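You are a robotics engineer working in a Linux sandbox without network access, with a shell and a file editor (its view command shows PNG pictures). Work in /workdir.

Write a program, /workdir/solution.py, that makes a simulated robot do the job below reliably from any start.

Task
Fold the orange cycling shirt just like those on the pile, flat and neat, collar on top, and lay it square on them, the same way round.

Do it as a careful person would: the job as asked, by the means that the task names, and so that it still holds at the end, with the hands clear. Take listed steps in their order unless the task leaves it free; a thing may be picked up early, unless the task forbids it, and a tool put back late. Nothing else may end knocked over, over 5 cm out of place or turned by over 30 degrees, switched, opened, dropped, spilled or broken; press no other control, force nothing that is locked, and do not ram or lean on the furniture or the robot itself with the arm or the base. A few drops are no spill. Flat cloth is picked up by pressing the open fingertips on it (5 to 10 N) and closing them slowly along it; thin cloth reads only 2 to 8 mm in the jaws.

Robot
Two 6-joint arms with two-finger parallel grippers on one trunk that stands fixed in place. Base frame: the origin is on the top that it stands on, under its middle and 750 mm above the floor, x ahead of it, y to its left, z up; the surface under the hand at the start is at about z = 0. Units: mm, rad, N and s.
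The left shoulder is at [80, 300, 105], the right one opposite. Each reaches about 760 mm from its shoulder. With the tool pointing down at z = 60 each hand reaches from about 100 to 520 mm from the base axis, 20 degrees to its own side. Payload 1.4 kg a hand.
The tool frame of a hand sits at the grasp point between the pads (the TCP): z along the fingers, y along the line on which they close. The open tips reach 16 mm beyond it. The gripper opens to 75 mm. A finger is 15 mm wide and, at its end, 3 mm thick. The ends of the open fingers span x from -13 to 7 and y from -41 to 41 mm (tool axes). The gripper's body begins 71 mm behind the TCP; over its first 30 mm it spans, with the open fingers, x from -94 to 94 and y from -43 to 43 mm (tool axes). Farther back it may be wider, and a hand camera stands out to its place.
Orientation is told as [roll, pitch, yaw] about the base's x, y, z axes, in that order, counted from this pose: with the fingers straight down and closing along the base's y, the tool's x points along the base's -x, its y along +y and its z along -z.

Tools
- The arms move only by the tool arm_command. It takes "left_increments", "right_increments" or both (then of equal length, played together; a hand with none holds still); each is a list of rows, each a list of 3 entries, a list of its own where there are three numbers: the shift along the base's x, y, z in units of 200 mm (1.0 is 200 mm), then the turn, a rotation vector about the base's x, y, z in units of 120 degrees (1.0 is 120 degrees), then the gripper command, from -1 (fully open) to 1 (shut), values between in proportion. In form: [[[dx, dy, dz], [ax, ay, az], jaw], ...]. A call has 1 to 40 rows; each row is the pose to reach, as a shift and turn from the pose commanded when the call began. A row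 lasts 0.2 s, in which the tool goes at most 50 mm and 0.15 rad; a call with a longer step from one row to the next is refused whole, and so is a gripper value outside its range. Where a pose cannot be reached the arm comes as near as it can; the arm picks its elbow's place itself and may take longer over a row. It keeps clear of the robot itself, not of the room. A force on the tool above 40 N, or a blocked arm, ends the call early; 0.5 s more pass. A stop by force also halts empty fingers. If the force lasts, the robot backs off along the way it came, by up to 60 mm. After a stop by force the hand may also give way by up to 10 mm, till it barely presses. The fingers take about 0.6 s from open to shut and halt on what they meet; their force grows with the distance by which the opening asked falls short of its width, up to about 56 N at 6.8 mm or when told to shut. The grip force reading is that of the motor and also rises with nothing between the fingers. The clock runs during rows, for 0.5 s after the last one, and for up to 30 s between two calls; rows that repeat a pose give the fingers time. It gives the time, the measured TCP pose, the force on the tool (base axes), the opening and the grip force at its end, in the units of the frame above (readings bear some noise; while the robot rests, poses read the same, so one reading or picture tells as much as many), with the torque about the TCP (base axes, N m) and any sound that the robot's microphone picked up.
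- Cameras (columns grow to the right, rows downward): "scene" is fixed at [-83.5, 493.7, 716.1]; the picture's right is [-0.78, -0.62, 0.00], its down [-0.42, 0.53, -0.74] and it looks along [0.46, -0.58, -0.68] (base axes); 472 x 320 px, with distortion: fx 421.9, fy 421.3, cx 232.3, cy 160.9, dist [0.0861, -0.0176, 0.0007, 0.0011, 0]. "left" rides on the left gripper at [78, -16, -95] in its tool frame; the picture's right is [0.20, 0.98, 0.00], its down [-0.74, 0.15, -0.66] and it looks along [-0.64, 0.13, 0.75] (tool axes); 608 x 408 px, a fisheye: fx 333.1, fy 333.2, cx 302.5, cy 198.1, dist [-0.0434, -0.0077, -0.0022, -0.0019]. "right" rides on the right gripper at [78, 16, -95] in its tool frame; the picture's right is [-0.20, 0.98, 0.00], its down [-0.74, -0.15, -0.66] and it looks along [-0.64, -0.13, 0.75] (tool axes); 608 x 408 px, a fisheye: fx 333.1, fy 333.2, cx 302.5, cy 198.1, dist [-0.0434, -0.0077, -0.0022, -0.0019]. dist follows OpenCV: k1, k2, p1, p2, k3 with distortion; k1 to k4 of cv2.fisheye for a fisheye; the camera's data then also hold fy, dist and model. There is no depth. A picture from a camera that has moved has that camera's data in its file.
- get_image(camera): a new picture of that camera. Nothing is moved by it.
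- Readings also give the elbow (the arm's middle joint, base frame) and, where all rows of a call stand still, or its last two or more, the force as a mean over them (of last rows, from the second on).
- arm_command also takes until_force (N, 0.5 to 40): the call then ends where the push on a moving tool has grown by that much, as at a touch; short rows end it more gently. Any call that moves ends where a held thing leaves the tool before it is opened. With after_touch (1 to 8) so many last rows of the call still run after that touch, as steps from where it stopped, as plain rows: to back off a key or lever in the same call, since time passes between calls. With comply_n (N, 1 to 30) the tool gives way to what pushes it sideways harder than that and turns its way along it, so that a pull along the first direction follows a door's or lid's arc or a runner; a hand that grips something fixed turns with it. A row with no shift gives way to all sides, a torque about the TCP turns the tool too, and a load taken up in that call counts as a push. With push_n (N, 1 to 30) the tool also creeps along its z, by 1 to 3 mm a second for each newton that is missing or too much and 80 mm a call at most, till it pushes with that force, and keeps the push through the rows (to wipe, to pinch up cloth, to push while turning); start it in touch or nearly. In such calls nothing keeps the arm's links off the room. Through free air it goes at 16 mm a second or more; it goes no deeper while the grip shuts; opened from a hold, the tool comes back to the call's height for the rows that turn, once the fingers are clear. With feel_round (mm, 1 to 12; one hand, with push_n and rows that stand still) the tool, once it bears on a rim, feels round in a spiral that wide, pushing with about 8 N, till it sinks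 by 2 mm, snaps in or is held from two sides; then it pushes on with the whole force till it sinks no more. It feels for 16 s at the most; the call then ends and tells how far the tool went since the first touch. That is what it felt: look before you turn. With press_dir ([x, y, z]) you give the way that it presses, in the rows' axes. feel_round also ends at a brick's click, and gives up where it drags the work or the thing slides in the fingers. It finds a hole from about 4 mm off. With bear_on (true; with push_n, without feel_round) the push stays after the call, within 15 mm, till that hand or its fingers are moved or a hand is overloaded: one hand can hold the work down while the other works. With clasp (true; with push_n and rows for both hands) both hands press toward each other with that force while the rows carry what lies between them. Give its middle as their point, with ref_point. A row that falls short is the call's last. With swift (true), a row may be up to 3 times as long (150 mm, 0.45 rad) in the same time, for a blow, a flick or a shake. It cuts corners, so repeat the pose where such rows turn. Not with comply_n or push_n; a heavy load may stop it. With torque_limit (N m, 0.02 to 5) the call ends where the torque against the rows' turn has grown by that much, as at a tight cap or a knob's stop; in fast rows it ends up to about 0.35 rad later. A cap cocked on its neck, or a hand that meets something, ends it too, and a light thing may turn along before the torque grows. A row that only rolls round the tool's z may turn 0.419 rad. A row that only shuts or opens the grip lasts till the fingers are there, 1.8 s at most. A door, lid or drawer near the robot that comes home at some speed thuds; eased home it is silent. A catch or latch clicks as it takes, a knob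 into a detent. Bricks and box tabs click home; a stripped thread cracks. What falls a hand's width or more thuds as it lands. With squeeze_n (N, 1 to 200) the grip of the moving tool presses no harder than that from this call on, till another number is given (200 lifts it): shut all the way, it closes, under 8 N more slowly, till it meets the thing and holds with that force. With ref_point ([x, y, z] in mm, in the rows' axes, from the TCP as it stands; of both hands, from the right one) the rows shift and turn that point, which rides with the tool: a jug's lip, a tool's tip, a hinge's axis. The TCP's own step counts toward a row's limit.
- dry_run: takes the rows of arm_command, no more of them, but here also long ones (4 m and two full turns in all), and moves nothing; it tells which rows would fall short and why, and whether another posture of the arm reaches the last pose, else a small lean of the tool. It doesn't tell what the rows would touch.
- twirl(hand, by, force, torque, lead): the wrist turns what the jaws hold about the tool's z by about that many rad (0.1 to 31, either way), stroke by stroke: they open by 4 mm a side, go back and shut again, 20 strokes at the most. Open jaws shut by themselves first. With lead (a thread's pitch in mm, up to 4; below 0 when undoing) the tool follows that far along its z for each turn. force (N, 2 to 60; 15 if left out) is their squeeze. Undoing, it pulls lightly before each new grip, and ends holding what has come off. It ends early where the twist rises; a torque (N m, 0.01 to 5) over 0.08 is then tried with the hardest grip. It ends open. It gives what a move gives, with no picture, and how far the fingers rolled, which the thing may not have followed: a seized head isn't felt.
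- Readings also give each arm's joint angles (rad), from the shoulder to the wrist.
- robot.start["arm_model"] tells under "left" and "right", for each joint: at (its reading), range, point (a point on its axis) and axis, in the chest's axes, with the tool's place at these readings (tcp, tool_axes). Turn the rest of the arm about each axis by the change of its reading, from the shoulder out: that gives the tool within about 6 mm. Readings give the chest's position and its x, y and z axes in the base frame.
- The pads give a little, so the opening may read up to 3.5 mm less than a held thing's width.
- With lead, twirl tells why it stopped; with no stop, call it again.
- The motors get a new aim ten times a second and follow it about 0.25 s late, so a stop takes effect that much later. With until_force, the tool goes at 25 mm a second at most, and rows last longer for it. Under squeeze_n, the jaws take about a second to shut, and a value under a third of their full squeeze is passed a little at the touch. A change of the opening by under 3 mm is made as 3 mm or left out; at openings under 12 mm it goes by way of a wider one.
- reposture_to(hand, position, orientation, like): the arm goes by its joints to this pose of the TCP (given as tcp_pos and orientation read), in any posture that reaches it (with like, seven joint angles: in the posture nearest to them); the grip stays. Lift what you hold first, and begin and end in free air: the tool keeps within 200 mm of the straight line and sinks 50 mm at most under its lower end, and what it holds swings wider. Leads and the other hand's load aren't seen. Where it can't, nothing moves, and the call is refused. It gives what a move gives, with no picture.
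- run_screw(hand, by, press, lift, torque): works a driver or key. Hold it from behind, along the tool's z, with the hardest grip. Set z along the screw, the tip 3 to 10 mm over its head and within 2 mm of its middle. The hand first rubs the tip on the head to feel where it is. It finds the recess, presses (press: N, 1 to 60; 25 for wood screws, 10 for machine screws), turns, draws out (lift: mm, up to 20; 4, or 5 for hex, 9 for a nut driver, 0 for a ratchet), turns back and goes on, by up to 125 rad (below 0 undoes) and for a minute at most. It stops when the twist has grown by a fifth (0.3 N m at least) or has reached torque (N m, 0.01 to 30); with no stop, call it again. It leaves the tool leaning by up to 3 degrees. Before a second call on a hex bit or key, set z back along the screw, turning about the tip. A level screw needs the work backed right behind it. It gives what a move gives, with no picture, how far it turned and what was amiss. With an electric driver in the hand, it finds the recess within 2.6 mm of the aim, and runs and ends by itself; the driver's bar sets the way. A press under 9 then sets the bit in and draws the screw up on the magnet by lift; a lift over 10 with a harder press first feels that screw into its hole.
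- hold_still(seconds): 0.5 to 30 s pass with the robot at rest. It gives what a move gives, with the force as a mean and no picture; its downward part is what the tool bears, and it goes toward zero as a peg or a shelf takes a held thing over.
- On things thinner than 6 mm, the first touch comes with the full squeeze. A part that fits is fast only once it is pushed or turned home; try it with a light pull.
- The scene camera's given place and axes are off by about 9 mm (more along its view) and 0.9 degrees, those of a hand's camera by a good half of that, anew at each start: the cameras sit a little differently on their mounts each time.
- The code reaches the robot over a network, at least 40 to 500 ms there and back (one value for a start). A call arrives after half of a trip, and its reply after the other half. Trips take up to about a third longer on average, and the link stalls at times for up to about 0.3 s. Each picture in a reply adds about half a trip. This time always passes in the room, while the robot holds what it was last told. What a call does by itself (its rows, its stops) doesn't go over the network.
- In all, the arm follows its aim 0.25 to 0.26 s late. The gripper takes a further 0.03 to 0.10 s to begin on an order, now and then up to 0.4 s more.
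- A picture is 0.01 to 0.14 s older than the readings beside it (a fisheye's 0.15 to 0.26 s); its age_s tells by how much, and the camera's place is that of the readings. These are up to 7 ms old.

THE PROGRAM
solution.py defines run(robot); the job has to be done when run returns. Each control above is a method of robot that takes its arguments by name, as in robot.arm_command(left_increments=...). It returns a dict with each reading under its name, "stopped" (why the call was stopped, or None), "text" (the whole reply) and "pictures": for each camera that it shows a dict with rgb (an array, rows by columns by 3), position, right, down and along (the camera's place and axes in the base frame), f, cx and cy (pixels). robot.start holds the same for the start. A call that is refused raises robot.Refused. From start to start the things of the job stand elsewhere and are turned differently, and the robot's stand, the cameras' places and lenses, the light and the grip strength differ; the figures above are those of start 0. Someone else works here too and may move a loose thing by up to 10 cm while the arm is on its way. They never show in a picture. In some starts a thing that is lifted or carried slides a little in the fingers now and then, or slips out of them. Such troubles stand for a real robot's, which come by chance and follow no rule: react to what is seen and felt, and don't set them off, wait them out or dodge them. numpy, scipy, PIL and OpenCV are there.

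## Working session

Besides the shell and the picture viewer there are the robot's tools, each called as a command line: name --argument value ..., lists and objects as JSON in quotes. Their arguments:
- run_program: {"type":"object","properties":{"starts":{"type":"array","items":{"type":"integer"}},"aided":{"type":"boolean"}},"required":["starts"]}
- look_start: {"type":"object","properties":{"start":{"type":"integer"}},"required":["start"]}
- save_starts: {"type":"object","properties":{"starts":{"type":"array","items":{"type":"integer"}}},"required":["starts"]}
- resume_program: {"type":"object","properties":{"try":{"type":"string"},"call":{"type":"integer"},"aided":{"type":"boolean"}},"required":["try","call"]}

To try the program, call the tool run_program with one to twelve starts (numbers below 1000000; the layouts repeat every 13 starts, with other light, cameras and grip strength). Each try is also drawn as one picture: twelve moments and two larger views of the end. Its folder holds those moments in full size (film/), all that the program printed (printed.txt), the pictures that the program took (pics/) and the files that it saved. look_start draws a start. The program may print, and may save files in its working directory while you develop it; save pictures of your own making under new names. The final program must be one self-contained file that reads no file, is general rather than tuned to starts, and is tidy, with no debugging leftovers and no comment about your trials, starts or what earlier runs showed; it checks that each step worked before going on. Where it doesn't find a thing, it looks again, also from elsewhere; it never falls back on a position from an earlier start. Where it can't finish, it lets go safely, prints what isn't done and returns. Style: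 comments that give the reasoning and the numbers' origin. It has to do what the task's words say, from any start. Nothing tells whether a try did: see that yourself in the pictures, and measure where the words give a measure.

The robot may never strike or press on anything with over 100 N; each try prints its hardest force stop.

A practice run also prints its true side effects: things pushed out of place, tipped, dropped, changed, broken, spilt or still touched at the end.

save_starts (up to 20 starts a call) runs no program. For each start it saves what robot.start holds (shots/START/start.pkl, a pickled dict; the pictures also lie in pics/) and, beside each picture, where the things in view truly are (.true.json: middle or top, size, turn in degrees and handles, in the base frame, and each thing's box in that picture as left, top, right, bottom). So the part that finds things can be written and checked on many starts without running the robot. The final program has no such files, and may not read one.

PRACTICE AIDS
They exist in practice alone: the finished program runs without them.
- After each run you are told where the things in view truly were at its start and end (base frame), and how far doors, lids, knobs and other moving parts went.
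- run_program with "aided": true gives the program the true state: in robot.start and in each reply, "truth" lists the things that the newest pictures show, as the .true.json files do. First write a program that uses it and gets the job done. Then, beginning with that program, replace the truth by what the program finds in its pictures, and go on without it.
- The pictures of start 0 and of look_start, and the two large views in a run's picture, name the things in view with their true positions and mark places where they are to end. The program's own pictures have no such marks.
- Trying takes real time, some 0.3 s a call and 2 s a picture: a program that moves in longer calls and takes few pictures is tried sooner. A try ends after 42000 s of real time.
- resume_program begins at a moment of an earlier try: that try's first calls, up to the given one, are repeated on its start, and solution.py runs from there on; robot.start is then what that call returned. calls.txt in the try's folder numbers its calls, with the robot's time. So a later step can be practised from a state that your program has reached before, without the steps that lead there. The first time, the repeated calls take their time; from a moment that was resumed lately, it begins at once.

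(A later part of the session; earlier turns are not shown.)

```bash
cd /workdir; cat src/a_base.py
```

```text
import itertools

import cv2
import numpy as np
from scipy.ndimage import map_coordinates
from scipy.optimize import least_squares
from scipy.spatial import cKDTree
from scipy.spatial.transform import Rotation

HANDS = ("left", "right")
DOWN = np.diag([-1.0, 1.0, -1.0])   # tool axes at orientation [0, 0, 0]
TIP = np.array([-3.0, 0.0, 16.0])   # middle of the fingertips in the tool frame
OPENING = 75.0


class Trouble(Exception):
    """A step has failed in a way that the program cannot mend."""


def note(*words):
    pass


# ---------------------------------------------------------------- geometry

def unit(v):
    v = np.asarray(v, float)
    return v / (np.linalg.norm(v) + 1e-12)


def turn(vector):
    return Rotation.from_rotvec(vector).as_matrix()


def turn_vector(matrix):
    return Rotation.from_matrix(matrix).as_rotvec()


def bearing(v):
    return np.arctan2(v[1], v[0])


def toward(angle):
    return np.array([np.cos(angle), np.sin(angle)])


def wrap(angle):
    return (angle + np.pi) % (2 * np.pi) - np.pi


def at(xy, z):
    return np.array([xy[0], xy[1], z], float)


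def normal(v):
    return np.array([-v[1], v[0]])


def limit(v, most):
    return v * min(1.0, most / (np.linalg.norm(v) + 1e-12))


class Frame:
    """A garment's own axes on the table: u from collar to hem, v to the left of that."""

    def __init__(self, origin, angle):
        self.origin, self.angle = np.array(origin, float), float(angle)
        self.axes = np.array([toward(angle), toward(angle + np.pi / 2)])

    def world(self, uv):
        return self.origin + np.asarray(uv, float) @ self.axes

    def local(self, xy):
        return (np.asarray(xy, float) - self.origin) @ self.axes.T

    def moved(self, uv, by=0.0):
        return Frame(self.world(uv), self.angle + by)

    def seen(self, other):
        """The shift and turn that lead from this frame to the other."""
        return self.local(other.origin), wrap(other.angle - self.angle)

    def between(self, other, share, turned):
        return Frame(self.origin + (other.origin - self.origin) * share, self.angle + turned)


def edge_distance(points, polygon):
    """Distance of each point from an anticlockwise polygon, positive outside."""
    side = np.roll(polygon, -1, 0) - polygon
    d = points[:, None] - polygon
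    t = np.clip((d * side).sum(-1) / (side * side).sum(-1), 0, 1)
    r = d - t[..., None] * side
    i = (r * r).sum(-1).argmin(1)
    r, side = r[np.arange(len(points)), i], side[i]
    return np.hypot(*r.T) * np.sign(r[:, 0] * side[:, 1] - r[:, 1] * side[:, 0])


def box(length, width):
    return np.array([(-1, -1), (1, -1), (1, 1), (-1, 1)]) * [length / 2, width / 2]


def along_line(corners, step=4.0):
    """Evenly spaced points on a line through the given corners."""
    corners = np.asarray(corners, float)
    s = np.r_[0, np.cumsum(np.linalg.norm(np.diff(corners, axis=0), axis=1))]
    t = np.linspace(0, s[-1], max(2, int(s[-1] / step)))
    return np.c_[np.interp(t, s, corners[:, 0]), np.interp(t, s, corners[:, 1])]


# ---------------------------------------------------------------- the arms

def aim_at(xy, z, heading, lean=(0, 0)):
    """A goal for the fingertips: their place, the bearing along which they close and the way they point."""
    return at(xy, z), heading, unit(at(lean, -1))


class Arm:
    """One arm: its kinematics and the errors of its readings.

    Postures (q) are true joint angles, that is readings plus `offsets`; only `move`
    turns them into commands."""

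    JOINTS = [0, 1, 3, 4, 5, 6]     # the third entry of the readings is no joint
    STIFFNESS = np.array([80, 80, 80, 10, 10, 10.0])    # N m per rad
    # Spheres that wrap the base, the upper arm, the forearm, the wrist and the hand, fitted to the
    # places where dry_run reports that one arm meets the other. The hand's are given in tool axes.
    HAND = np.array([(-75, 0, -108), (-42, 52, -102), (-42, -52, -102), (88, 24, -112), (42, 15, -110), (-15, 0, -50.0), TIP])
    BODY = np.array([(x, y, -85.0) for x in (-90, -30, 30) for y in (-40, 40)])
    RADII = np.array([57, 55, 55, 55, 55, 45, 45, 32, 46, 33, 33, 14, 11, 11, 9, 8, 15, 5])

    def __init__(self, robot, hand):
        self.robot, self.hand, self.reading = robot, hand, robot.start
        self.other = self.pile = None
        self.side = 1 if hand == "left" else -1     # the arms are mirror images
        model = robot.start["arm_model"][hand]
        chest = np.array(robot.start["chest position"], float)
        self.q0 = np.array(model["at"])[self.JOINTS]
        self.points = np.array(model["point"])[self.JOINTS] + chest
        self.axes = np.array([unit(a) for a in np.array(model["axis"])[self.JOINTS]])
        self.cross = np.array([np.cross(np.eye(3), a) for a in self.axes])
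        self.tcp0 = np.array(model["tcp"]) + chest
        self.tool0 = Rotation.from_matrix(np.array(model["tool_axes"]).T).as_matrix()
        self.base = self.points[0, :2]
        ranges = np.array(model["range"])[self.JOINTS]
        self.low, self.high = ranges[:, 0] + 0.08, ranges[:, 1] - 0.08
        self.low[2] = 0.75          # a nearly straight arm follows its aim badly
        if hand == "right":
            self.low[0] = -0.36     # a bicycle's handlebar overhangs the table beside this elbow
        self.offsets = np.zeros(6)
        self.rest = np.array([max(-0.5, self.low[0] + 0.15), -0.1, 1.5, 1.3, np.pi / 2, 0.0])
        self.resting_spheres = self.spheres(*self.chain(self.rest))
        self.mount = np.zeros(6)    # the camera's turn and shift on its mount, in tool axes
        self.aim, self.opening = self.read_pose(), OPENING
        picture = robot.start["pictures"][hand]
        place, tool = self.aim
        self.lens = {k: v for k, v in picture.items() if k != "rgb"}
        self.camera = tool.T @ (picture["position"] - place)
        self.camera_axes = np.array([picture["right"], picture["down"], picture["along"]]) @ tool

    def read(self, what):
        return np.array(self.reading[f"{self.hand}_{what}"], float)

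    def read_pose(self):
        return self.read("tcp_pos"), Rotation.from_euler("xyz", self.read("orientation")).as_matrix() @ DOWN

    def posture(self):
        return self.read("joint angles")[self.JOINTS] + self.offsets

    def reach(self, xy):
        return np.linalg.norm(np.asarray(xy) - self.base, axis=-1)

    def chain(self, q):
        """TCP, tool axes, and a point and the axis of each joint."""
        R, t, points, axes = np.eye(3), np.zeros(3), [], []
        for point, axis, K, d in zip(self.points, self.axes, self.cross, q - self.q0):
            points.append(R @ point + t)
            axes.append(R @ axis)
            step = np.eye(3) + np.sin(d) * K + (1 - np.cos(d)) * K @ K
            t, R = t + R @ (point - step @ point), R @ step
        return R @ self.tcp0 + t, R @ self.tool0, np.array(points), np.array(axes)

    def tip(self, q=None):
        place, tool = self.chain(self.posture() if q is None else q)[:2]
        return place + tool @ TIP, tool

    def spheres(self, place, tool, points, axes):
        shoulder, elbow, forearm, wrist = points[1:5]
        ahead, outward = unit(forearm - elbow), self.side * axes[4]
        crank = elbow + 89 * np.cross(ahead, axes[2])
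        return np.vstack([at(self.base, 40), np.linspace(shoulder, elbow, 4), crank, (crank + forearm) / 2 - 35 * ahead,
                          forearm - 70 * ahead, (2 * forearm + wrist) / 3, wrist + 31 * outward, wrist - 38 * outward,
                          place + self.HAND * [1, -self.side, 1] @ tool.T])

    def misfit(self, q, goal, level):
        """How badly a posture meets a goal, and the middles of the arm's spheres.

        The place counts most; the fingers point as asked where reach and room allow. `level`
        keeps both tips equally high, or as unequally as the goal has them, as a pinch needs."""
        place, tool, points, axes = self.chain(q)
        elbow, spheres = points[2], self.spheres(place, tool, points, axes)
        body = place + np.vstack([self.BODY, self.camera]) @ tool.T
        # The hand and the wrist stay well over what the fingertips touch, and over the pile.
        parts = np.vstack([body, spheres[5:11] - np.outer(self.RADII[5:11], [0, 0, 1])])
        floor = min(goal[0][2], 60) + 48
        if self.pile:
            floor = np.maximum(floor, (self.pile.height + 30) * np.clip((70 - self.pile.distance(parts[:, :2])) / 35, 0, 1))
        # Clearances from the arm's base, the mast's wide foot and its pole at which dry_run finds
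        # the way free, plus 10 mm.
        crowding = [*(112 - self.reach(body[:, :2])), *(76 - np.hypot(np.hypot(*body[:, :2].T), np.maximum(body[:, 2] - 105, 0))),
                    (30 + self.RADII - np.hypot(*spheres[:, :2].T)).max(), (floor - parts[:, 2]).max()]
        # The elbow stays over the table, clear of the room behind it.
        crowding += [0.5 * max(0, abs(elbow[1]) - 260) - 30 - elbow[0]]
        slope = np.clip(goal[2][:2] @ toward(goal[1]), -0.2, 0.2)
        return np.r_[3 * (place + tool @ TIP - goal[0]), 40 * wrap(bearing(tool[:, 1]) - goal[1]), (40 if level else 20) * (tool[:, 2] - goal[2]),
                     (150 if level else 0) * (tool[2, 1] - slope), np.maximum(crowding, 0)], spheres

    def guess(self, goal):
        azimuth = bearing(goal[0][:2] - self.base)
        return np.r_[-self.side * azimuth, self.q0[1:5], -self.side * wrap(azimuth + np.pi / 2 - goal[1])]

    def pressed(self, q, newtons):
        """The aim that makes the soft joints press the fingertips straight down from posture q."""
        _, _, points, axes = self.chain(q)
        torques = np.cross(axes, self.tip(q)[0] - points)[:, 2] * -newtons / 1000
        return q + torques / self.STIFFNESS

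    def aimed_posture(self):
        q = self.posture() - self.offsets
        for _ in range(6):
            place, tool, points, axes = self.chain(q)
            J = np.vstack([np.cross(axes, place - points).T, 200 * axes.T])
            error = np.r_[self.aim[0] - place, 200 * turn_vector(self.aim[1] @ tool.T)]
            q = q + np.linalg.solve(J.T @ J + 10 * np.eye(6), J.T @ error)
        return q + self.offsets

    def row_count(self, a, b, step, swing):
        """How many rows lead from posture a to b, each of `step` mm and `swing` rad at most."""
        poses = [self.chain(a + (b - a) * f)[:2] for f in np.linspace(0, 1, 9)]
        return int(np.ceil(8 * max(max(np.linalg.norm(p[0] - o[0]) / step, np.linalg.norm(turn_vector(p[1] @ o[1].T)) / swing)
                                   for o, p in zip(poses, poses[1:]))))

    def clearance(self, way):
        """The least gap to the other arm, as that stands now, on a way through these postures."""
        other = self.other.spheres(*self.other.chain(self.other.posture()))
        return min(gaps(self.spheres(*self.chain(q)), other).min()
                   for a, b in zip(way, way[1:]) for q in np.linspace(a, b, 13)[1:])

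    def travel(self, goal, opening=None):
        """A quick move through free air: straight, or else round the other arm by the best of some
        detours, outward or upward. Such rows cut corners, so the last posture is repeated."""
        now = self.posture()
        ways = [[now, goal]]
        if self.clearance(ways[0]) < 30:
            for q in (now, goal):
                swung = np.r_[max(q[0] - 0.35, min(q[0], -0.2)), q[1:]]
                moved = [shifted({self: q}, [x, self.side * y, z])[self] for x, y, z in ((0, 70, 30), (60, 50, 30), (0, 40, 90), (0, 170, 30))]
                ways += [[now, via, goal] for via in [swung] + moved]
        way = max(ways, key=lambda way: min(self.clearance(way), 30))
        stopped = move({self: way[1:] + [goal]}, 125, opening, swift=True)
        if stopped:
            raise Trouble(f"the {self.hand} arm was stopped on its way ({stopped})")

    def park(self):
        """Drawn up and swung outward, out of the other arm's way and view."""
        if np.abs(self.posture() - self.rest).max() > 0.2:
            self.travel(self.rest)

    def view_posture(self, points, side=0):
        """The high posture whose camera sees the points best. The wrist is rolled far over, to
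        either `side`, since only then the camera looks down past the fingers."""
        free = free_field(self.hand, 14)
        best, now = None, self.posture()
        swings = np.arange(max(-1.0, self.low[0] + 0.1), 1.6, 0.06)
        c, s = np.cos(swings)[:, None], -self.side * np.sin(swings)[:, None]
        x, y = (points - self.base).T
        swung = np.stack([c * x + s * y + self.base[0], c * y - s * x + self.base[1], 0 * c * x], -1)
        for shoulder, elbow in ((-0.15, 0.95), (0.0, 0.9), (0.25, 0.78), (0.1, 1.1), (0.5, 0.78)):
            for yaw, roll in ((0.55, 1.3), (0.35, 1.6), (0.3, 1.9), (0.1, 1.95), (-0.1, 1.95)):
                for way in (side,) if side else (1, -1):
                    q = np.array([0, shoulder, elbow, 1.43, np.pi / 2 - way * yaw, way * roll])
                    place, tool = self.chain(q)[:2]
                    eye = place + tool @ self.camera
                    seen = pick(free, project(self.lens, (swung - eye) @ tool @ self.camera_axes.T))
                    steep = (eye[2] / np.linalg.norm(swung - eye, axis=-1)).min(1)
                    score = 4 * seen.mean(1) + steep - 0.015 * abs(q[5] - now[5])
                    for hand_part in (eye, place + tool @ [44, 0, -165.0]):
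                        dx, dy = hand_part[:2] - self.base
                        ahead = self.base[0] + c[:, 0] * dx - s[:, 0] * dy
                        score -= ahead < 170        # keeps the hand well ahead of the mast
                    if not best or score.max() > best[0]:
                        best = score.max(), np.r_[swings[score.argmax()], q[1:]]
        return best[1]

    def picture(self):
        return View(self.robot.get_image(camera=self.hand)["pictures"][self.hand], self)

    def look(self, points, side=0):
        self.travel(self.view_posture(np.asarray(points, float), side), opening=0)
        return self.picture()


def gaps(left, right):
    return np.linalg.norm(left[:, None] - right, axis=-1) - Arm.RADII[:, None] - Arm.RADII


def solve(goals, near, level, steady=12):
    """The postures, for one arm or both, that best meet their goals, and what is left of the misfit."""
    arms = list(goals)

    def misfit(x):
        errors, spheres = zip(*(arm.misfit(q, goals[arm], level) for arm, q in zip(arms, x.reshape(-1, 6))))
        if len(arms) == 2:
            # The spheres fit to 15 mm, and each arm may stray by nearly 10.
            # Staying near the last postures keeps the way from there clear as well.
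            errors += (np.maximum((40 if level else 35) - gaps(*spheres), 0).ravel(), steady * (x - first))
        else:
            errors += ([max(32 - gaps(spheres[0], arms[0].other.resting_spheres).min(), 0)],)
        return np.concatenate(errors)

    low, high, first = (np.concatenate(x) for x in zip(*((arm.low, arm.high, near[arm]) for arm in arms)))
    fit = least_squares(misfit, np.clip(first, low + 1e-3, high - 1e-3), bounds=(low, high), ftol=1e-4, xtol=1e-4, max_nfev=40)
    return dict(zip(arms, fit.x.reshape(-1, 6))), np.sqrt(2 * fit.cost)


def shifted(postures, by, level=False):
    """The postures with the fingertips moved by so much (all alike, or a row for each arm) and the
    hands turned no more than they must."""
    goals = {}
    for (arm, q), step in zip(postures.items(), np.broadcast_to(by, (len(postures), 3))):
        tip, tool = arm.tip(q)
        goals[arm] = tip + step, bearing(tool[:, 1]), tool[:, 2]
    return solve(goals, postures, level)[0]


def through(*steps):
    """The ways that lead through these postures."""
    return {arm: [step[arm] for step in steps] for arm in steps[0]}


def plan(ways, level=1):
    """Each arm's postures through its goals, the first `level` of them level, with the jaws
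    whichever way round suits the whole way best. Also gives the worst misfit."""
    best = None
    for flips in itertools.product((0, np.pi), repeat=len(ways)):
        steps, worst = [], 0
        for i, step in enumerate(zip(*ways.values())):
            goals = {arm: (tip, heading + flip, pointing) for arm, flip, (tip, heading, pointing) in zip(ways, flips, step)}
            near = steps[-1] if steps else {arm: solve({arm: goal}, {arm: arm.guess(goal)}, True)[0][arm] for arm, goal in goals.items()}
            postures, cost = solve(goals, near, i < level, 12 if steps else 0)
            steps.append(postures)
            worst = max(worst, cost * (1.5 if i < level else 1))
            if best and worst > best[1]:
                break
        else:
            best = through(*steps), worst
    return best


def move(ways, step, opening=None, touching=False, swift=False):
    """Leads one arm or both through their postures, in time with each other and in rows of `step` mm
    at most. `opening` may be a list, with one for each posture. Returns why the robot stopped, or None."""
    arms = list(ways)
    now = [arm.aimed_posture() for arm in arms]
    openings = np.broadcast_to(arms[0].opening if opening is None else opening, len(ways[arms[0]]))
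    jaws, rows = arms[0].opening if np.ndim(opening) else openings[0], []
    for goals, wanted in zip(zip(*ways.values()), openings):
        n = max(1, *(arm.row_count(a, b, step, 0.39 if swift else 0.13) for arm, a, b in zip(arms, now, goals)))
        rows += [([a + (b - a) * i / n for a, b in zip(now, goals)], jaws + (wanted - jaws) * i / n) for i in range(1, n + 1)]
        now, jaws = goals, wanted
    for first in range(0, len(rows), 40):
        increments, aims = {arm.hand + "_increments": [] for arm in arms}, {}
        for postures, jaws in rows[first:first + 40]:
            for arm, q in zip(arms, postures):
                place, tool = aims[arm] = arm.chain(q - arm.offsets)[:2]
                increments[arm.hand + "_increments"].append(
                    [((place - arm.aim[0]) / 200).tolist(), (turn_vector(tool @ arm.aim[1].T) / np.radians(120)).tolist(),
                     float(np.clip(1 - 2 * jaws / OPENING, -1, 1))])
        try:
            reading = arms[0].robot.arm_command(**increments, swift=swift)
        except arms[0].robot.Refused as refusal:
            return str(refusal)
        stopped = reading["stopped"]
        for arm, (place, tool) in aims.items():
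            arm.reading, arm.opening = reading, jaws
            got, got_tool = arm.read_pose()
            note("moved", arm, rows, (place, tool), swift)
            if reading["stopped"]:
                arm.aim = got, got_tool
            elif touching:
                arm.aim = place, tool
            else:
                # Joint friction explains up to 15 mm. Beyond that the robot has held the arm
                # back, to keep it clear of itself, and has moved its aim.
                arm.aim = got + limit(place - got, 15.0), turn(limit(turn_vector(tool @ got_tool.T), 0.06)) @ got_tool
                if np.linalg.norm(place - got) > 40:
                    stopped = f"the {arm.hand} hand fell short"
        if stopped:
            return stopped
    return None
```

```bash
cd /workdir; cat src/b_see.py src/c_pile.py
```

```text
# ---------------------------------------------------------------- seeing

def project(lens, rays):
    """Pixels of directions in a fisheye camera's own axes."""
    k = lens["dist"]
    r = np.hypot(rays[..., 0], rays[..., 1]) + 1e-9
    t = np.minimum(np.arctan2(r, rays[..., 2]), 1.45)
    scale = t * (1 + t**2 * (k[0] + t**2 * (k[1] + t**2 * (k[2] + t**2 * k[3])))) / r
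    return np.stack([lens["cx"] + lens["f"] * rays[..., 0] * scale,
                     lens["cy"] + lens["fy"] * rays[..., 1] * scale], -1)


def unproject(lens, pixels):
    K = np.array([[lens["f"], 0, lens["cx"]], [0, lens["fy"], lens["cy"]], [0, 0, 1.0]])
    flat = cv2.fisheye.undistortPoints(pixels.reshape(-1, 1, 2).astype(float), K, np.array(lens["dist"], float))
    return np.c_[flat[:, 0], np.ones(len(pixels))]


def pick(image, pixels):
    """The image's values at these pixels, or at its rim for those beyond it."""
    column, row = np.moveaxis(pixels.round().astype(int), -1, 0)
    return image[row.clip(0, image.shape[0] - 1), column.clip(0, image.shape[1] - 1)]


def free_field(hand, margin):
    """Where a hand camera's picture shows neither its rim nor the shut fingers."""
    free = np.zeros((408, 608), np.uint8)
    cv2.circle(free, (302, 198), 330, 1, -1)
    fingers = np.array([(303, 148), (321, 148), (345, 205), (424, 300), (424, 315), (466, 315), (480, 408),
                        (165, 408), (170, 345), (218, 335), (222, 290), (285, 205)])
    cv2.fillPoly(free, [fingers if hand == "right" else fingers * [-1, 1] + [605, 0]], 0)
    return cv2.erode(free, np.ones((2 * margin + 1,) * 2), borderValue=0) > 0


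def colours(rgb):
    """Hue in degrees, saturation and value from 0 to 1, after taking out the camera's colour cast
    (judged by the bright, pale pixels, which are mostly table)."""
    image = cv2.GaussianBlur(rgb.astype(np.float32), (0, 0), 0.8)
    pale = (image.min(2) > 0.75 * image.max(2)) & (image.min(2) > 120)
    if pale.sum() > 2000:
        white = np.median(image[pale], axis=0)
        image *= white.mean() / white
    return np.moveaxis(cv2.cvtColor(image / 255, cv2.COLOR_RGB2HSV), -1, 0)


def is_orange(rgb):
    hue, saturation, value = colours(rgb)
    return ((hue < 33) | (hue > 352)) & (saturation > 0.36) & (value > 0.25)


class View:
    """A hand camera's picture, with the means to lay it on a level plane."""

    def __init__(self, picture, arm):
        self.rgb, self.lens, self.arm = picture["rgb"], picture, arm
        self.read_place = np.array(picture["position"], float)
        self.read_axes = np.array([picture["right"], picture["down"], picture["along"]], float)
        _, tool, points, axes = arm.chain(arm.posture() - arm.offsets)
        # How the camera turns and shifts with the six joint offsets and the six of its mount.
        self.sway = np.block([[axes.T, tool, np.zeros((3, 3))],
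                              [np.cross(axes, self.read_place - points).T, np.zeros((3, 3)), tool]])
        self.shut = arm.opening < 5

    def pose(self, error=None):
        if error is None:
            error = self.sway @ np.r_[self.arm.offsets, self.arm.mount]
        return self.read_place + error[3:], self.read_axes @ turn(error[:3]).T

    def on_plane(self, rays, z, error=None):
        place, axes = self.pose(error)
        d = rays @ axes
        return place[:2] + d[:, :2] * ((z - place[2]) / np.minimum(d[:, 2], -0.05))[:, None]

    def blobs(self, mask):
        """Outlines, in pixels, of the mask's sizeable patches, the largest first."""
        mask = cv2.morphologyEx(mask.astype(np.uint8), cv2.MORPH_OPEN, np.ones((3, 3)))
        found = cv2.findContours(mask, cv2.RETR_EXTERNAL, cv2.CHAIN_APPROX_NONE)[0]
        return [c[:, 0].astype(float) for c in sorted(found, key=cv2.contourArea, reverse=True)
                if cv2.contourArea(c) > 1500]

    def edge(self, outline):
        """Rays to an outline, set to a fraction of a pixel, which of them are the thing's own edge
        (and not the picture's or a finger's), and which have bare table beside them."""
        tangent = np.roll(outline, -3, 0) - np.roll(outline, 3, 0)
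        across = tangent[:, ::-1] * [-1, 1] / (np.hypot(*tangent.T)[:, None] + 1e-9)
        probe = outline[:, None] + across[:, None] * np.arange(-4, 4.1, 0.5)[:, None]
        colour = np.stack([map_coordinates(self.rgb[..., i].astype(float), [probe[..., 1], probe[..., 0]],
                                           order=1, mode="nearest") for i in range(3)], -1)
        inner, outer = colour[:, :2].mean(1), colour[:, -2:].mean(1)
        change = (outer - inner)[:, None]
        share = ((colour - inner[:, None]) * change).sum(-1) / ((change * change).sum(-1) + 1)
        pixels = outline + across * (4.25 - 0.5 * share.clip(0, 1).sum(1))[:, None].clip(-2, 2)
        own = pick(free_field(self.arm.hand, 4), outline)
        if not self.shut:
            own = (outer.max(1) > 110) & (np.abs(outline - [303.5, 203.5]) < [298, 198]).all(1)
        rays = unproject(self.lens, pixels)
        near = np.linalg.norm(self.on_plane(rays, 0) - [300, 0], axis=1) < 800
        return rays, own, own & near & (outer.min(1) > 90) & (outer.min(1) > 0.7 * outer.max(1))

    def shirt_edge(self):
        """`edge` for the orange patch that borders most on the table: wood in the room is orange too."""
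        edges = [self.edge(outline) for outline in self.blobs(is_orange(self.rgb))[:6]]
        edges = [e for e in edges if e[2].sum() > 60]
        return max(edges, key=lambda e: e[2].sum()) if edges else None

    def shirt_outline(self, z):
        """Points on the shirt's edge, which lies about z over the table."""
        edge = self.shirt_edge()
        return np.zeros((0, 2)) if edge is None else self.on_plane(edge[0][edge[1]], z)

    def edges_near(self, xy, radius, z):
        """Points near xy where orange cloth borders on the table; the fingers may part it into patches."""
        edges = [self.edge(outline) for outline in self.blobs(is_orange(self.rgb))[:6]]
        points = self.on_plane(np.vstack([np.zeros((0, 3))] + [rays[table] for rays, _, table in edges]), z)
        return points[np.linalg.norm(points - xy, axis=1) < radius]


class Shirt:
    """A T-shirt's cut in its own frame, from the middle of the collar's back edge.

    The numbers are this kind of shirt's outline, measured in calibrated pictures; `stretch`
    fits them to the one on the table."""

    CUT = np.array([(0, 0), (-2, 23), (-8, 42), (-17, 53), (-5, 66), (28, 147), (62, 210), (94, 260),
                    (187, 203), (170, 165), (433, 165)], float)

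    def __init__(self, stretch=(1, 1)):
        self.half = self.CUT * stretch
        self.outline = np.vstack([self.half[::-1], self.half[1:] * [1, -1]])
        self.top, self.length = self.half[3, 0], self.half[-1, 0]
        self.cuff, self.armpit, self.corner = self.half[7:9], self.half[9], self.half[10]


def find_flat_shirt(points):
    """The frame that lays the cut best on these edge points, and their median misfit."""
    points = points[::max(1, len(points) // 120)]
    outline, middle, fits = Shirt().outline, (points.min(0) + points.max(0)) / 2, []
    for angle in np.arange(0, 2 * np.pi, np.pi / 8):
        fit = least_squares(lambda x: edge_distance(Frame(x[:2], x[2]).local(points), outline),
                            np.r_[middle - 200 * toward(angle), angle], loss="soft_l1", f_scale=8,
                            x_scale=[1, 1, 0.005], max_nfev=25)
        fits.append((fit.cost, Frame(fit.x[:2], wrap(fit.x[2])), np.median(np.abs(fit.fun))))
    return min(fits, key=lambda f: f[0])[1:]


def calibrate(views, frame):
    """Fits the shirt's place and size and both arms' errors so that all views of the flat shirt agree.

    Sets the arms' offsets and mounts; returns the shirt's frame, its cut and the worst view's misfit."""
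    seen = [(view, view.shirt_edge()) for view in views]
    seen = [(view, edge[0][edge[2]][::4]) for view, edge in seen if edge is not None]
    # Expected sizes of the unknowns: the joints' add up to the stated 2 to 6 degrees at the hand.
    arm_spread = np.r_[np.radians([1, 1, 1.5, 1.5, 1.5, 2.5, 0.4, 0.4, 0.4]), 3, 3, 3]
    view_spread = np.r_[np.radians([0.3] * 3), 1.5, 1.5, 1.5]
    spread = np.r_[100, 100, 0.3, 0.01, 0.01, arm_spread, arm_spread, np.tile(view_spread, len(seen))]
    x = np.zeros(len(spread))

    def misfit(view, rays, y):
        return edge_distance(frame.moved(y[:2], y[2]).local(view.on_plane(rays, 2.5, y[5:])), Shirt(1 + y[3:5]).outline)

    steps = np.r_[0.1, 0.1, [2e-4] * 6, 0.1, 0.1, 0.1]
    for noise in (12, 8, 6, 5, 4, 3, 3, 2, 2, 1.5, 1.5, 1.5):       # mm
        curvature, pull, errors = np.diag(spread**-2), x / spread**2, []
        for i, (view, rays) in enumerate(seen):
            mix = np.zeros((11, len(x)))
            mix[:5, :5] = np.eye(5)
            first = 5 + 12 * HANDS.index(view.arm.hand)
            mix[5:, first:first + 12] = view.sway
            mix[5:, 29 + 6 * i:35 + 6 * i] = np.eye(6)
            y = mix @ x
            error = misfit(view, rays, y)
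            J = np.array([(misfit(view, rays, y + d) - error) / d.sum() for d in np.diag(steps)]).T @ mix
            # Points far worse than most of their view count for little.
            errors.append(np.median(np.abs(error)))
            trusted = max(noise, 2.5 * errors[-1])
            weight = 1 / (1 + (error / trusted)**2)**2 / max(noise, 0.3 * trusted)**2
            curvature += J.T @ (J * weight[:, None])
            pull += J.T @ (error * weight)
        x -= np.linalg.solve(curvature, pull)
    for view, _ in seen:
        first = 5 + 12 * HANDS.index(view.arm.hand)
        view.arm.offsets, view.arm.mount = x[first:first + 6], x[first + 6:first + 12]
    return frame.moved(x[:2], x[2]), Shirt(1 + x[3:5]), max(errors)


def follow(frame, marks, outline):
    """Moves the frame so that its marks lie on the outline; also gives the share of them that do."""
    tree = cKDTree(outline)

    def misfit(x):
        return tree.query(frame.moved(x[:2], x[2]).world(marks))[0]

    # Someone may have moved the shirt by up to 100 mm.
    guesses = sorted(itertools.product(range(-100, 101, 20), range(-100, 101, 20), [0]), key=lambda x: np.minimum(misfit(x), 25).sum())
    fits = [least_squares(misfit, x, loss="soft_l1", f_scale=3, x_scale=[1, 1, 0.005], max_nfev=30) for x in [(0, 0, 0)] + guesses[:4]]
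    fit = min(fits, key=lambda f: f.cost)
    return frame.moved(fit.x[:2], fit.x[2]), np.mean(fit.fun < 6)


class Table:
    """A map, in cells of 10 mm, of where the views show table or the flat shirt on it."""

    CELLS = np.stack(np.meshgrid(np.arange(0, 800, 10.0), np.arange(-800, 800, 10.0), indexing="ij"), -1)

    def __init__(self, views, pile):
        votes = np.zeros(self.CELLS.shape[:2])
        for view in views:
            place, axes = view.pose()
            rays = np.dstack([self.CELLS, 0 * votes]) - place
            pixels = project(view.lens, rays @ axes.T)
            _, saturation, value = colours(view.rgb)
            bare = pick((saturation < 0.25) & (value > 0.45) | is_orange(view.rgb), pixels)
            seen = pick(free_field(view.arm.hand, 8), pixels) & (place[2] > 0.55 * np.linalg.norm(rays, axis=-1))
            votes += view.shut * seen * np.where(bare, 1.1, -1)
        # The pile hides the table under and just behind it.
        under = edge_distance(self.CELLS.reshape(-1, 2), pile.corners()).reshape(votes.shape) < 25
        free = np.pad((votes > 0) | under, 1).astype(np.uint8)
        self.margins = 10 * cv2.distanceTransform(cv2.morphologyEx(free, cv2.MORPH_CLOSE, np.ones((3, 3))), cv2.DIST_L2, 3) - 5

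    def margin(self, points):
        """How far each point lies from the table's edge or anything fixed on it."""
        return pick(self.margins, ((points - self.CELLS[0, 0]) / 10 + 1)[..., ::-1])


class Packet:
    """A folded shirt: its frame (from its middle, u from the collar to the fold), its size, and the
    height of the surface on which the next thing lies."""

    def __init__(self, frame, length, width, height=0.0):
        self.frame, self.length, self.width, self.height = frame, length, width, height

    def corners(self, frame=None):
        return (frame or self.frame).world(box(self.length, self.width))

    def distance(self, points, frame=None):
        beyond = np.abs((frame or self.frame).local(points)) - [self.length / 2, self.width / 2]
        return np.linalg.norm(np.maximum(beyond, 0), axis=-1)


def side_lines(local):
    """Offset and slope of the left and right edges of a long patch, from the middle of its length."""
    u0, u1 = local[:, 0].min(), local[:, 0].max()
    middle = local[np.abs(local[:, 0] - (u0 + u1) / 2) < 0.33 * (u1 - u0)]
    centre = (middle[:, 1].min() + middle[:, 1].max()) / 2
    return [np.polyfit(*middle[side * (middle[:, 1] - centre) > 0].T, 1) for side in (1, -1)]


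def square_up(points, frame):
    """The frame shifted sideways and turned to run midway between these points' two side edges."""
    for _ in range(2):
        left, right = side_lines(frame.local(points))
        frame = frame.moved([0, (left[1] + right[1]) / 2], np.arctan((left[0] + right[0]) / 2))
    return frame


def end_at(local, v, way):
    """How far along u an outline reaches at this v, forward (way 1) or backward (-1)."""
    half = local[way * (local[:, 0] - local[:, 0].mean()) >= 0]
    off = np.abs(half[:, 1] - v)
    return way * (way * half[off <= max(7, off.min()), 0]).max()


def fit_box(points, frame):
    """The packet whose outline these points are, and which lies roughly along `frame`."""
    frame = square_up(points, frame)
    near, far = np.percentile(frame.local(points)[:, 0], [1, 92])
    frame = frame.moved([(near + far) / 2, 0])
    left, right = side_lines(frame.local(points))
    return Packet(frame, far - near, left[1] - right[1])


def fit_packet(points):
    """Frame (from the middle, u away from the collar), length and width of a folded shirt's outline,
    and the depth of the collar's notch, which tells that end from the fold."""
    centre, size, degrees = cv2.minAreaRect(points.astype(np.float32))
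    frame = square_up(points, Frame(centre, np.radians(degrees + (90 if size[1] > size[0] else 0))))
    left, right = side_lines(frame.local(points))
    u, v = frame.local(points).T
    width = left[1] - right[1]

    def notch(way):
        middle, wings = np.abs(v) < 0.08 * width, np.abs(np.abs(v) - 0.27 * width) < 0.1 * width
        if not middle.any() or not wings.any():
            return 0.0
        return np.mean([(way * u[wings & (s * v > 0)]).max(initial=0) for s in (1, -1)]) - (way * u[middle]).max()

    depths = notch(-1), notch(1)
    frame = frame.moved([(u.min() + u.max()) / 2, 0], 0 if depths[0] > depths[1] else np.pi)
    return frame, u.max() - u.min(), width, max(depths) - min(depths)


def pile_edges(view):
    """Rays to the edge of each coloured patch, other than orange, that stands on the table: to the
    top shirt's own edge, going by the patch's chief colour."""
    hue, saturation, value = colours(view.rgb)
    coloured = (saturation > 0.3) & (value > 0.15) & ~is_orange(view.rgb)
    for outline in view.blobs(coloured)[:8]:
        if view.edge(outline)[2].mean() < 0.3:
            continue
        patch = cv2.fillPoly(np.zeros(hue.shape, np.uint8), [outline.astype(np.int32)], 1).astype(bool) & coloured
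        chief = np.argmax(np.histogram(hue[patch], 24, (0, 360))[0]) * 15 + 7.5
        for top in view.blobs(patch & (np.abs(wrap(np.radians(hue - chief))) < 0.7))[:1]:
            rays, own, _ = view.edge(top)
            yield rays[own], own.mean()


def pile_edge(view, height):
    """Rays to the whole edge of a folded shirt that this view shows, or None."""
    for rays, whole in pile_edges(view):
        points = view.on_plane(rays, height)
        size = np.sort(cv2.minAreaRect(points.astype(np.float32))[1]) if len(points) > 50 else (0, 0)
        if whole > 0.97 and size[0] > 120 and size[1] < 330 and fit_packet(points)[3] > 6:
            return rays
    return None


def pile_height(views, edges, shirt):
    """The pile's height, from how large its top shirt looks: folded, that is half as long as the flat
    one, less 5 mm for the turn. Its edge lies 10 mm under its top, and each shirt adds 21 mm."""
    heights = []
    for view, rays in zip(views, edges):
        eye = view.pose()[0][2]
        heights.append(eye + 10 - eye * ((shirt.length - shirt.top) / 2 - 5) / fit_packet(view.on_plane(rays, 0))[1])
    note("height", np.array(heights))
    return 21.0 * max(2, int(np.mean(heights) / 21 + 0.25))
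```

```bash
cd /workdir; sed -n 1,380p src/d_job.py
```

```text
# ---------------------------------------------------------------- handling cloth

P = dict(vh=76, wide=8, apex=0.58, bulge=15, swing=(0.15, 0.4, 0.65, 0.88), sleeve_iron=20, push=10, slide_push=8,
         hem_apex=0.5, hem_open=30, hem_in=17, hem_inset=19, hem_short=18, hem_z=18, hem_iron=24, hem_step=35, hem_mirror=1,
         grip='collar', fold_open=44, fold_in=8, fold_inset=19, tilt=0.13, lay_slope=0.85, lay_back=10, lay_short=47, drop=14, lay_iron=22, lay_step=18,
         spread=2, relay=True, stop=False, push_z=0)

RING = np.array([toward(a) for a in np.arange(0, 6.2, 0.5)])
ONE_PLY = 1.55      # mm; a doubled ply reads 1.3 in the jaws, the shirt's two plies 2.4 or more


def arc(start, end, headings, height, z_end, shares, bulge=(0, 0)):
    """Goals that turn a flap over. Cloth does not stretch, so the tips must stay inside the half
    circle about the crease."""
    return [aim_at(start + (end - start) * f + np.sin(np.pi * f) * np.asarray(bulge),
                   10 + (z_end - 10) * f + (height - (10 + z_end) / 2) * np.sin(np.pi * f)**0.8,
                   headings[0] + (headings[1] - headings[0]) * f) for f in (*shares, 1.0)]


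def mirror(point, a, b):
    d = unit(np.subtract(b, a))
    return 2 * (a + d * ((np.asarray(point) - a) @ d)) - point


def part(ways, first, last=None):
    return {arm: postures[first:last] for arm, postures in ways.items()}


def step_of(ways, i):
    return {arm: way[i] for arm, way in ways.items()}


def level(shifts):
    return np.pad(np.atleast_2d(shifts), ((0, 0), (0, 1)))


def amend(ways, i, shifts):
    for arm, q in shifted(step_of(ways, i), level(shifts)).items():
        ways[arm][i] = q


def pressing(postures, newtons):
    return {arm: arm.pressed(q, newtons) for arm, q in postures.items()}


def hover(grips, opening):
    """Brings the open fingertips 55 mm over their grips. Of two hands, the one that is high
    over the work goes first."""
    over = shifted(grips, [0, 0, 55], True)
    high = shifted(over, [0, 0, 55])
    for arm in sorted(grips, key=lambda arm: -arm.tip()[0][2]):
        arm.travel(high[arm], opening=opening)
    if move(through(over), 40, opening):
        raise Trouble("a hand could not get down to the table")
    note("hover", *grips)


def set_down(grips):
    """Lowers the fingertips till they touch. Returns by how much each is higher than planned."""
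    # Leaning, the 20 mm wide tips touch with a corner.
    depths = [[0, 0, 10 * abs(arm.tip(q)[1][2, 0]) - 4] for arm, q in grips.items()]
    move(through(shifted(grips, depths, True)), 16, touching=True)
    return [[0, 0, arm.tip()[0][2] - arm.tip(q)[0][2]] for arm, q in grips.items()]


def pinch(grips, opening):
    """Presses the hovering fingertips on the cloth, closes them slowly and lifts a little.
    Tells whether each hand has more than one ply."""
    touch = shifted(grips, set_down(grips), True)
    rows = through(*(pressing(touch, P['push'] + 0.6 * (-1)**i) for i in range(15)))
    move(rows, 16, [opening] * 2 + list(np.linspace(opening, 0, 13)[1:]) + [0], touching=True)
    note("shut", *grips)
    move(through(shifted(grips, [0, 0, 24], True)), 14, 0)
    note("pinched", *grips)
    return holding(grips, ONE_PLY)


def holding(arms, least=0.5):
    return all(arm.read("finger_gap") > least for arm in arms)


def aimed(arms):
    return {arm: arm.aimed_posture() for arm in arms}


def rise(arms):
    """Up to 120 mm at least, from where a quick move clears the pile; two hands also draw apart."""
    now = aimed(arms)
    tips = np.array([arm.tip(q)[0] for arm, q in now.items()])
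    up = np.outer(np.maximum(45, 120 - tips[:, 2]), [0, 0, 1])
    move(through(shifted(now, up / 2), shifted(now, up + (tips - tips.mean(0)) * [0.25, 0.25, 0])), 35)


def let_go(arms, forward=(0, 0), opening=30, iron=0):
    """Opens while moving on by `forward` (one for all hands, or one each), so that no finger rakes
    the flap back, strokes it flat for another `iron` mm and rises."""
    now, forward = aimed(arms), level(forward)
    clear = forward + iron * np.array([unit(f) for f in forward])
    steps = [shifted(now, by) for by in (forward / 2, forward, clear, clear + [0, 0, 14])]
    move(through(*steps), 15, [opening / 2] + [opening] * 3)
    rise(arms)


def carry(ways, step, first=1, last=None, swift=False):
    """Moves held cloth along a part of the ways. Where a hand loses it, the hands go back the way
    they came, which lays the cloth as it was, and let go. Tells whether they got through."""
    arm = next(iter(ways))
    for _ in range(3):
        stopped = move(part(ways, first, last), step, 0, swift=swift)
        if not stopped and holding(ways):
            return True
        first += int(np.argmin([np.linalg.norm(arm.tip(q)[0] - arm.tip()[0]) for q in ways[arm][first:last]]))
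        note("stopped", stopped, first)
        if not holding(ways):
            break
    if any(holding([arm]) for arm in ways):
        move({arm: way[first:0:-1] + [shifted({arm: way[0]}, [0, 0, 12])[arm]] for arm, way in ways.items()}, 25, 0)
    let_go(ways)
    return False


def displacement(arm, expected, z, centre, radius):
    """How far the cloth's edges round `centre` lie from the expected ones, as a hovering hand's own
    camera sees them, or None if they are not there at all."""
    seen = arm.picture().edges_near(centre, radius, z)[::3]
    if len(seen) < 12:
        note("inplace", arm.hand, len(seen))
        return None
    tree = cKDTree(expected)
    # The small second term keeps the shift along a straight edge, which cannot be seen, at zero.
    fit = least_squares(lambda d: np.r_[tree.query(seen - d + 100)[0], 0.3 * (d - 100)], [100.0, 100.0], loss="cauchy", f_scale=4, diff_step=0.01)
    note("inplace", arm.hand, len(seen), fit.x - 100, float(np.median(fit.fun[:-2])))
    return fit.x - 100 if np.median(fit.fun[:-2]) < 5 and np.linalg.norm(fit.x - 100) < 28 else None


def trailed(arms, collar, outline):
    """Where the strip's collar end has trailed to, as each hand's own camera sees it: a frame for
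    each hand, or None. `outline` is that end's edge, in the frame `collar` where it is expected."""
    seen = [collar.local(arm.picture().edges_near(collar.world([-10, 0]), 170, 4))[::3] for arm in arms]
    seen, tree = [points[points[:, 0] < 95] for points in seen], cKDTree(outline)

    def frames(x):
        return [Frame(x[:2] + own, x[2]) for own in x[3:].reshape(2, 2)]

    def misfit(x):
        # The strip swings about its hem, and the cameras disagree by a few mm only.
        return np.r_[np.concatenate([tree.query(f.local(points))[0] for f, points in zip(frames(x), seen)]),
                     0.1 * x[0], 0.2 * (x[1] + 400 * x[2]), 0.8 * x[3:]]

    fit = min((least_squares(lambda x: misfit(x - 100), 100 + np.r_[u, v, -v / 400, 0, 0, 0, 0], loss="cauchy", f_scale=4, diff_step=[0.01, 0.01, 5e-5] + [0.01] * 4,
                             x_scale=[1, 1, 0.01, 1, 1, 1, 1], max_nfev=30) for u in (-15, 15) for v in (-25, 0, 25)), key=lambda fit: fit.cost)
    good = np.sum(fit.fun[:-6] < 4)
    note("trailed", [len(points) for points in seen], good, fit.x - 100)
    return [collar.moved(f.origin, f.angle) for f in frames(fit.x - 100)] if good > 25 and np.abs(fit.x[:2] - 100).max() < 55 else None


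def jaw_turn(arm, places, angles):
    """By how much the jaws must be turned off these bearings to pinch at these places. They have to be
    level, so a far hand can only lean about the line on which they close, and only with its wrist
    outward. It reaches 455 mm upright and, with that line across its reach, 85 mm more."""
    needed = np.arcsin(np.clip((arm.reach(places) - 460) / 85, 0, 1))
    off = arm.side * wrap(angles - bearing((places - arm.base).T))
    return arm.side * np.where(needed > 0, np.clip(needed - off, 0, np.pi / 2), 0)


# ---------------------------------------------------------------- making room

def placed(shape, origins, angles):
    """The shape's points for each of these origins and angles; a shape for each will do too."""
    c, s = np.cos(angles)[:, None], np.sin(angles)[:, None]
    shape = np.asarray(shape, float)
    return origins[:, None] + np.stack([c * shape[..., 0] - s * shape[..., 1], s * shape[..., 0] + c * shape[..., 1]], -1)


def candidates(xs, ys, degrees):
    x, y, a = (g.ravel() for g in np.meshgrid(xs, ys, np.radians(degrees)))
    return np.c_[x, y], a


def only(frame):
    return frame.origin[None], np.array([frame.angle])


def rim(length, width):
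    corners = box(length, width)
    return along_line(np.vstack([corners, corners[:1]]), 45)


def walked(frame, steps, share=1.0):
    """Where the strip is after a share of these steps: the u at which it is pressed, the u about
    which it turns, how far it is drawn along and by how much it turns."""
    _, pivot, far, by = steps.T
    by = share * by
    ahead = share * far * np.sinc(by / 2 / np.pi) * toward(frame.angle + by / 2)
    return frame.origin + (np.outer(frame.axes[0], pivot) + ahead - pivot * toward(frame.angle + by)).T, frame.angle + by


def best_step(frame, kinds, outcomes, cost):
    """The first of the one or two steps of these kinds that lead where `cost` is least, their own
    effort included, or None if it is best to stay."""
    plans = [(cost(*only(frame))[0], None)]
    ends, turns, efforts = outcomes(frame)
    for kind, end, angle, effort, left in zip(kinds, ends, turns, efforts, cost(ends, turns)):
        if np.isfinite(effort):
            then_ends, then_turns, then = outcomes(Frame(end, angle))
            plans.append((effort + min(left, 12 + (then + cost(then_ends, then_turns)).min()), kind))
    note("steps", float(plans[0][0]), float(min(p[0] for p in plans)))
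    return min(plans, key=lambda p: p[0])[1]


def pushed(pile, origins, angles, pushes, share=1.0, gap=0.0):
    """Where the pile and the fingertips are after a share of these pushes (bearing in the pile's frame,
    length, curvature). The fingers slip along its side, so it only goes ahead and in curves, like a cart."""
    way, far, bend = pushes.T
    by = share * far * bend
    chord = share * far * np.sinc(by / 2 / np.pi)
    origins = placed(np.c_[chord, 0 * chord][:, None], origins, angles + way + by / 2)[:, 0]
    # Friction resists a curve with the force times 6000 mm^2 (between the values for a slab that bears
    # evenly and at its corners) times the curvature; the fingertips stand that far off the middle.
    depth = np.where(np.abs(np.cos(way)) > 0.5, pile.length, pile.width) / 2 + 10 + gap
    return origins, angles + by, placed(np.c_[-depth, -6000 * bend][:, None], origins, angles + way + by)[:, 0]


class Job:
    def __init__(self, robot):
        self.robot = robot
        left, right = self.arms = [Arm(robot, hand) for hand in HANDS]
        left.other, right.other = right, left
        self.last = self.frame = self.shirt = self.pile = self.table = self.outline = self.packet = self.home = None
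        self.doubted = False

    # ------------------------------------------------------------ choosing arms

    def alone(self, arm):
        arm.other.park()
        self.last = arm
        return arm

    def one_hand(self, ways, level=1):
        """The postures of the arm that goes one of these ways with least strain."""
        plans = [plan({arm: way}, level) for arm in self.arms for way in ways
                 if max(arm.reach(goal[0][:2]) for goal in way) < 700]
        postures, cost = min(plans, key=lambda p: p[1] - 3 * (self.last in p[0]), default=(None, np.inf))
        if cost > 60:
            raise Trouble("the cloth is out of reach")
        note("plan", postures, cost)
        self.alone(*postures)
        return postures

    def two_hands(self, ways):
        """Both arms' postures for two ways side by side, the left one first."""
        postures, cost = plan(dict(zip(self.arms, ways)))
        note("plan", postures, cost)
        if cost > 75:
            raise Trouble("the cloth is out of the two hands' reach")
        return postures

    def strain(self, u, origins, angles, far=490, near=220):
        """By how many mm two hands side by side, at this u in each of these frames, are outside the zone
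        where they hardly need to lean: not too far, nor too near their own bases, the other arm's base or
        the mast, and with the right arm not swung outward."""
        grips = np.moveaxis(placed([(u, 70), (u, -70)], origins, angles), 1, 0)
        x, y = (grips[1] - self.arms[1].base).T
        excess = [-y - 0.1 * x]
        for arm, grip in zip(self.arms, grips):
            excess += [arm.reach(grip) - far, near - arm.reach(grip), near - 30 - arm.other.reach(grip), near - 50 - np.hypot(*grip.T)]
        return np.linalg.norm(np.maximum(excess, 0), axis=0)

    # ------------------------------------------------------------ looking

    def look(self, region, side=0):
        arm = min(self.arms, key=lambda arm: arm.reach(region.mean(0)) - 120 * (arm is self.last))
        return self.alone(arm).look(region, side)

    def survey(self):
        views = [View(self.robot.start["pictures"][arm.hand], arm) for arm in self.arms]
        seen = np.vstack([view.shirt_outline(2.5) for view in views])
        middle = np.clip(np.median(seen, axis=0), [330, -260], [430, 260]) if len(seen) else np.array([350.0, 0])
        views.append(self.look(middle + 250 * RING))
        near = self.last
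        frame, misfit = find_flat_shirt(views[-1].shirt_outline(2.5))
        outline = frame.world(along_line(Shirt().outline, 60))
        for arm in sorted(self.arms, key=lambda a: a is not near):
            self.alone(arm)
            if arm is not near:
                views.append(arm.look(outline))
            first = np.sign(arm.posture()[5])
            # One view from low down, with the wrist as it is when it pinches.
            middle = frame.world([200, 0]) - arm.base
            out = np.clip((np.linalg.norm(middle) - 420) / 400, 0, 0.6)
            arm.travel(np.array([-arm.side * bearing(middle), 0.1 + out, 1.5 - out, 1.43, np.pi / 2, 0]))
            views.append(arm.picture())
            views.append(arm.look(outline, -first))
        self.frame, self.shirt, misfit = calibrate(views, frame)
        note("calibrated", self, misfit)
        self.find_pile(views)
        self.table = Table(views, self.pile)
        note("table", self)

    def find_pile(self, views):
        """Looks where the views hint at a pile, then all over the table, and adds its views to them."""
        places, tried = [(300, y) for y in (0, 250, -250, 480, -480)] + [(500, y) for y in (200, -200)], []
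        for _ in range(10):
            hints = [np.median(view.on_plane(rays, 30), axis=0) for view in views[::-1] if view.shut
                     for rays, _ in pile_edges(view) if len(rays) > 100]
            fresh = [np.array(p, float) for p in hints + places if p[0] > 120 and min(arm.reach(p) for arm in self.arms) < 560
                     and all(np.linalg.norm(p - old) > 60 for old in tried)]
            if not fresh:
                break
            tried.append(fresh[0])
            views.append(self.look(fresh[0] + 190 * RING))
            rays = pile_edge(views[-1], 30)
            if rays is not None:
                middle = fit_packet(views[-1].on_plane(rays, 30))[0].origin
                views.append(self.last.look(middle + 170 * RING, -np.sign(self.last.posture()[5])))
                other = pile_edge(views[-1], 30)
                if other is not None:
                    height = pile_height(views[-2:], (rays, other), self.shirt)
                    self.pile = Packet(*fit_packet(views[-1].on_plane(other, height - 10))[:3], height)
                    for arm in self.arms:
                        arm.pile = self.pile
                    note("pile", self)
                    return
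        raise Trouble("the pile of folded shirts was not found")

    def watch_pile(self):
        for radius in (170, 280):
            view = self.look(self.pile.frame.origin + radius * RING)
            rays = pile_edge(view, self.pile.height - 10)
            if rays is not None:
                self.pile.frame = fit_packet(view.on_plane(rays, self.pile.height - 10))[0]
                note("pile", self, view)
                return
        raise Trouble("the pile is no longer to be seen")

    def see_shirt(self, region, z):
        """Finds the whole outline of the orange cloth, if need be from elsewhere."""
        side, middle = 0, region.mean(0)
        for wider in (1, 1.2, 1.6):
            view = self.look(middle + wider * (region - middle), side)
            edge = view.shirt_edge()
            if edge is not None:
                self.outline = view.on_plane(edge[0][edge[1]], z)
                if edge[1].mean() > 0.8 or wider > 1.5:
                    return view
                middle = (self.outline.min(0) + self.outline.max(0)) / 2
                region = region - region.mean(0) + middle
            side = -np.sign(self.last.posture()[5])
        raise Trouble("the orange shirt is no longer to be seen")

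    def watch(self, folded=()):
        """Looks at the shirt from above and brings its frame up to date. The marks are the edges that
        folding leaves in place: collar, mid-hem and any unfolded side."""
        shirt, wide = self.shirt, 150 if len(folded) == 2 else 260
        view = self.see_shirt(self.frame.world([(u, v) for u in (-30, 120, 280, shirt.length + 20) for v in (-wide, 0, wide)]), 4)
        marks = [along_line(np.vstack([shirt.half[3::-1], shirt.half[1:4] * [1, -1]]), 3),
                 along_line([(shirt.length, -60), (shirt.length, 60)], 6)]
        marks += [along_line(shirt.half[4:] * [1, side], 25) for side in (1, -1) if side not in folded]
        self.frame, share = follow(self.frame, np.vstack(marks), self.outline)
        note("watch", self, view, share)

    def watch_packet(self):
        packet = self.packet
        view = self.see_shirt(packet.frame.origin + 170 * RING, packet.height + 9)
        self.packet = fit_box(self.outline, packet.frame)
        self.packet.height = packet.height
        note("packet", self, view)

    # ------------------------------------------------------------ folding

    def take(self, ways, opening, expected, z=4, shares=(1, 0.5)):
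        """Pinches the cloth at the start of the ways, or else leaves it and says so. Each hand first
        makes up for what its camera and its readings show it to be off."""
        grips = step_of(ways, 0)
        hover(grips, opening)
        shifts = [displacement(arm, expected, z, arm.tip()[0][:2], 120) for arm in grips]
        # Someone may have moved the cloth. If a fresh look has just confirmed its place, that counts.
        self.doubted = any(shift is None for shift in shifts) and not self.doubted
```

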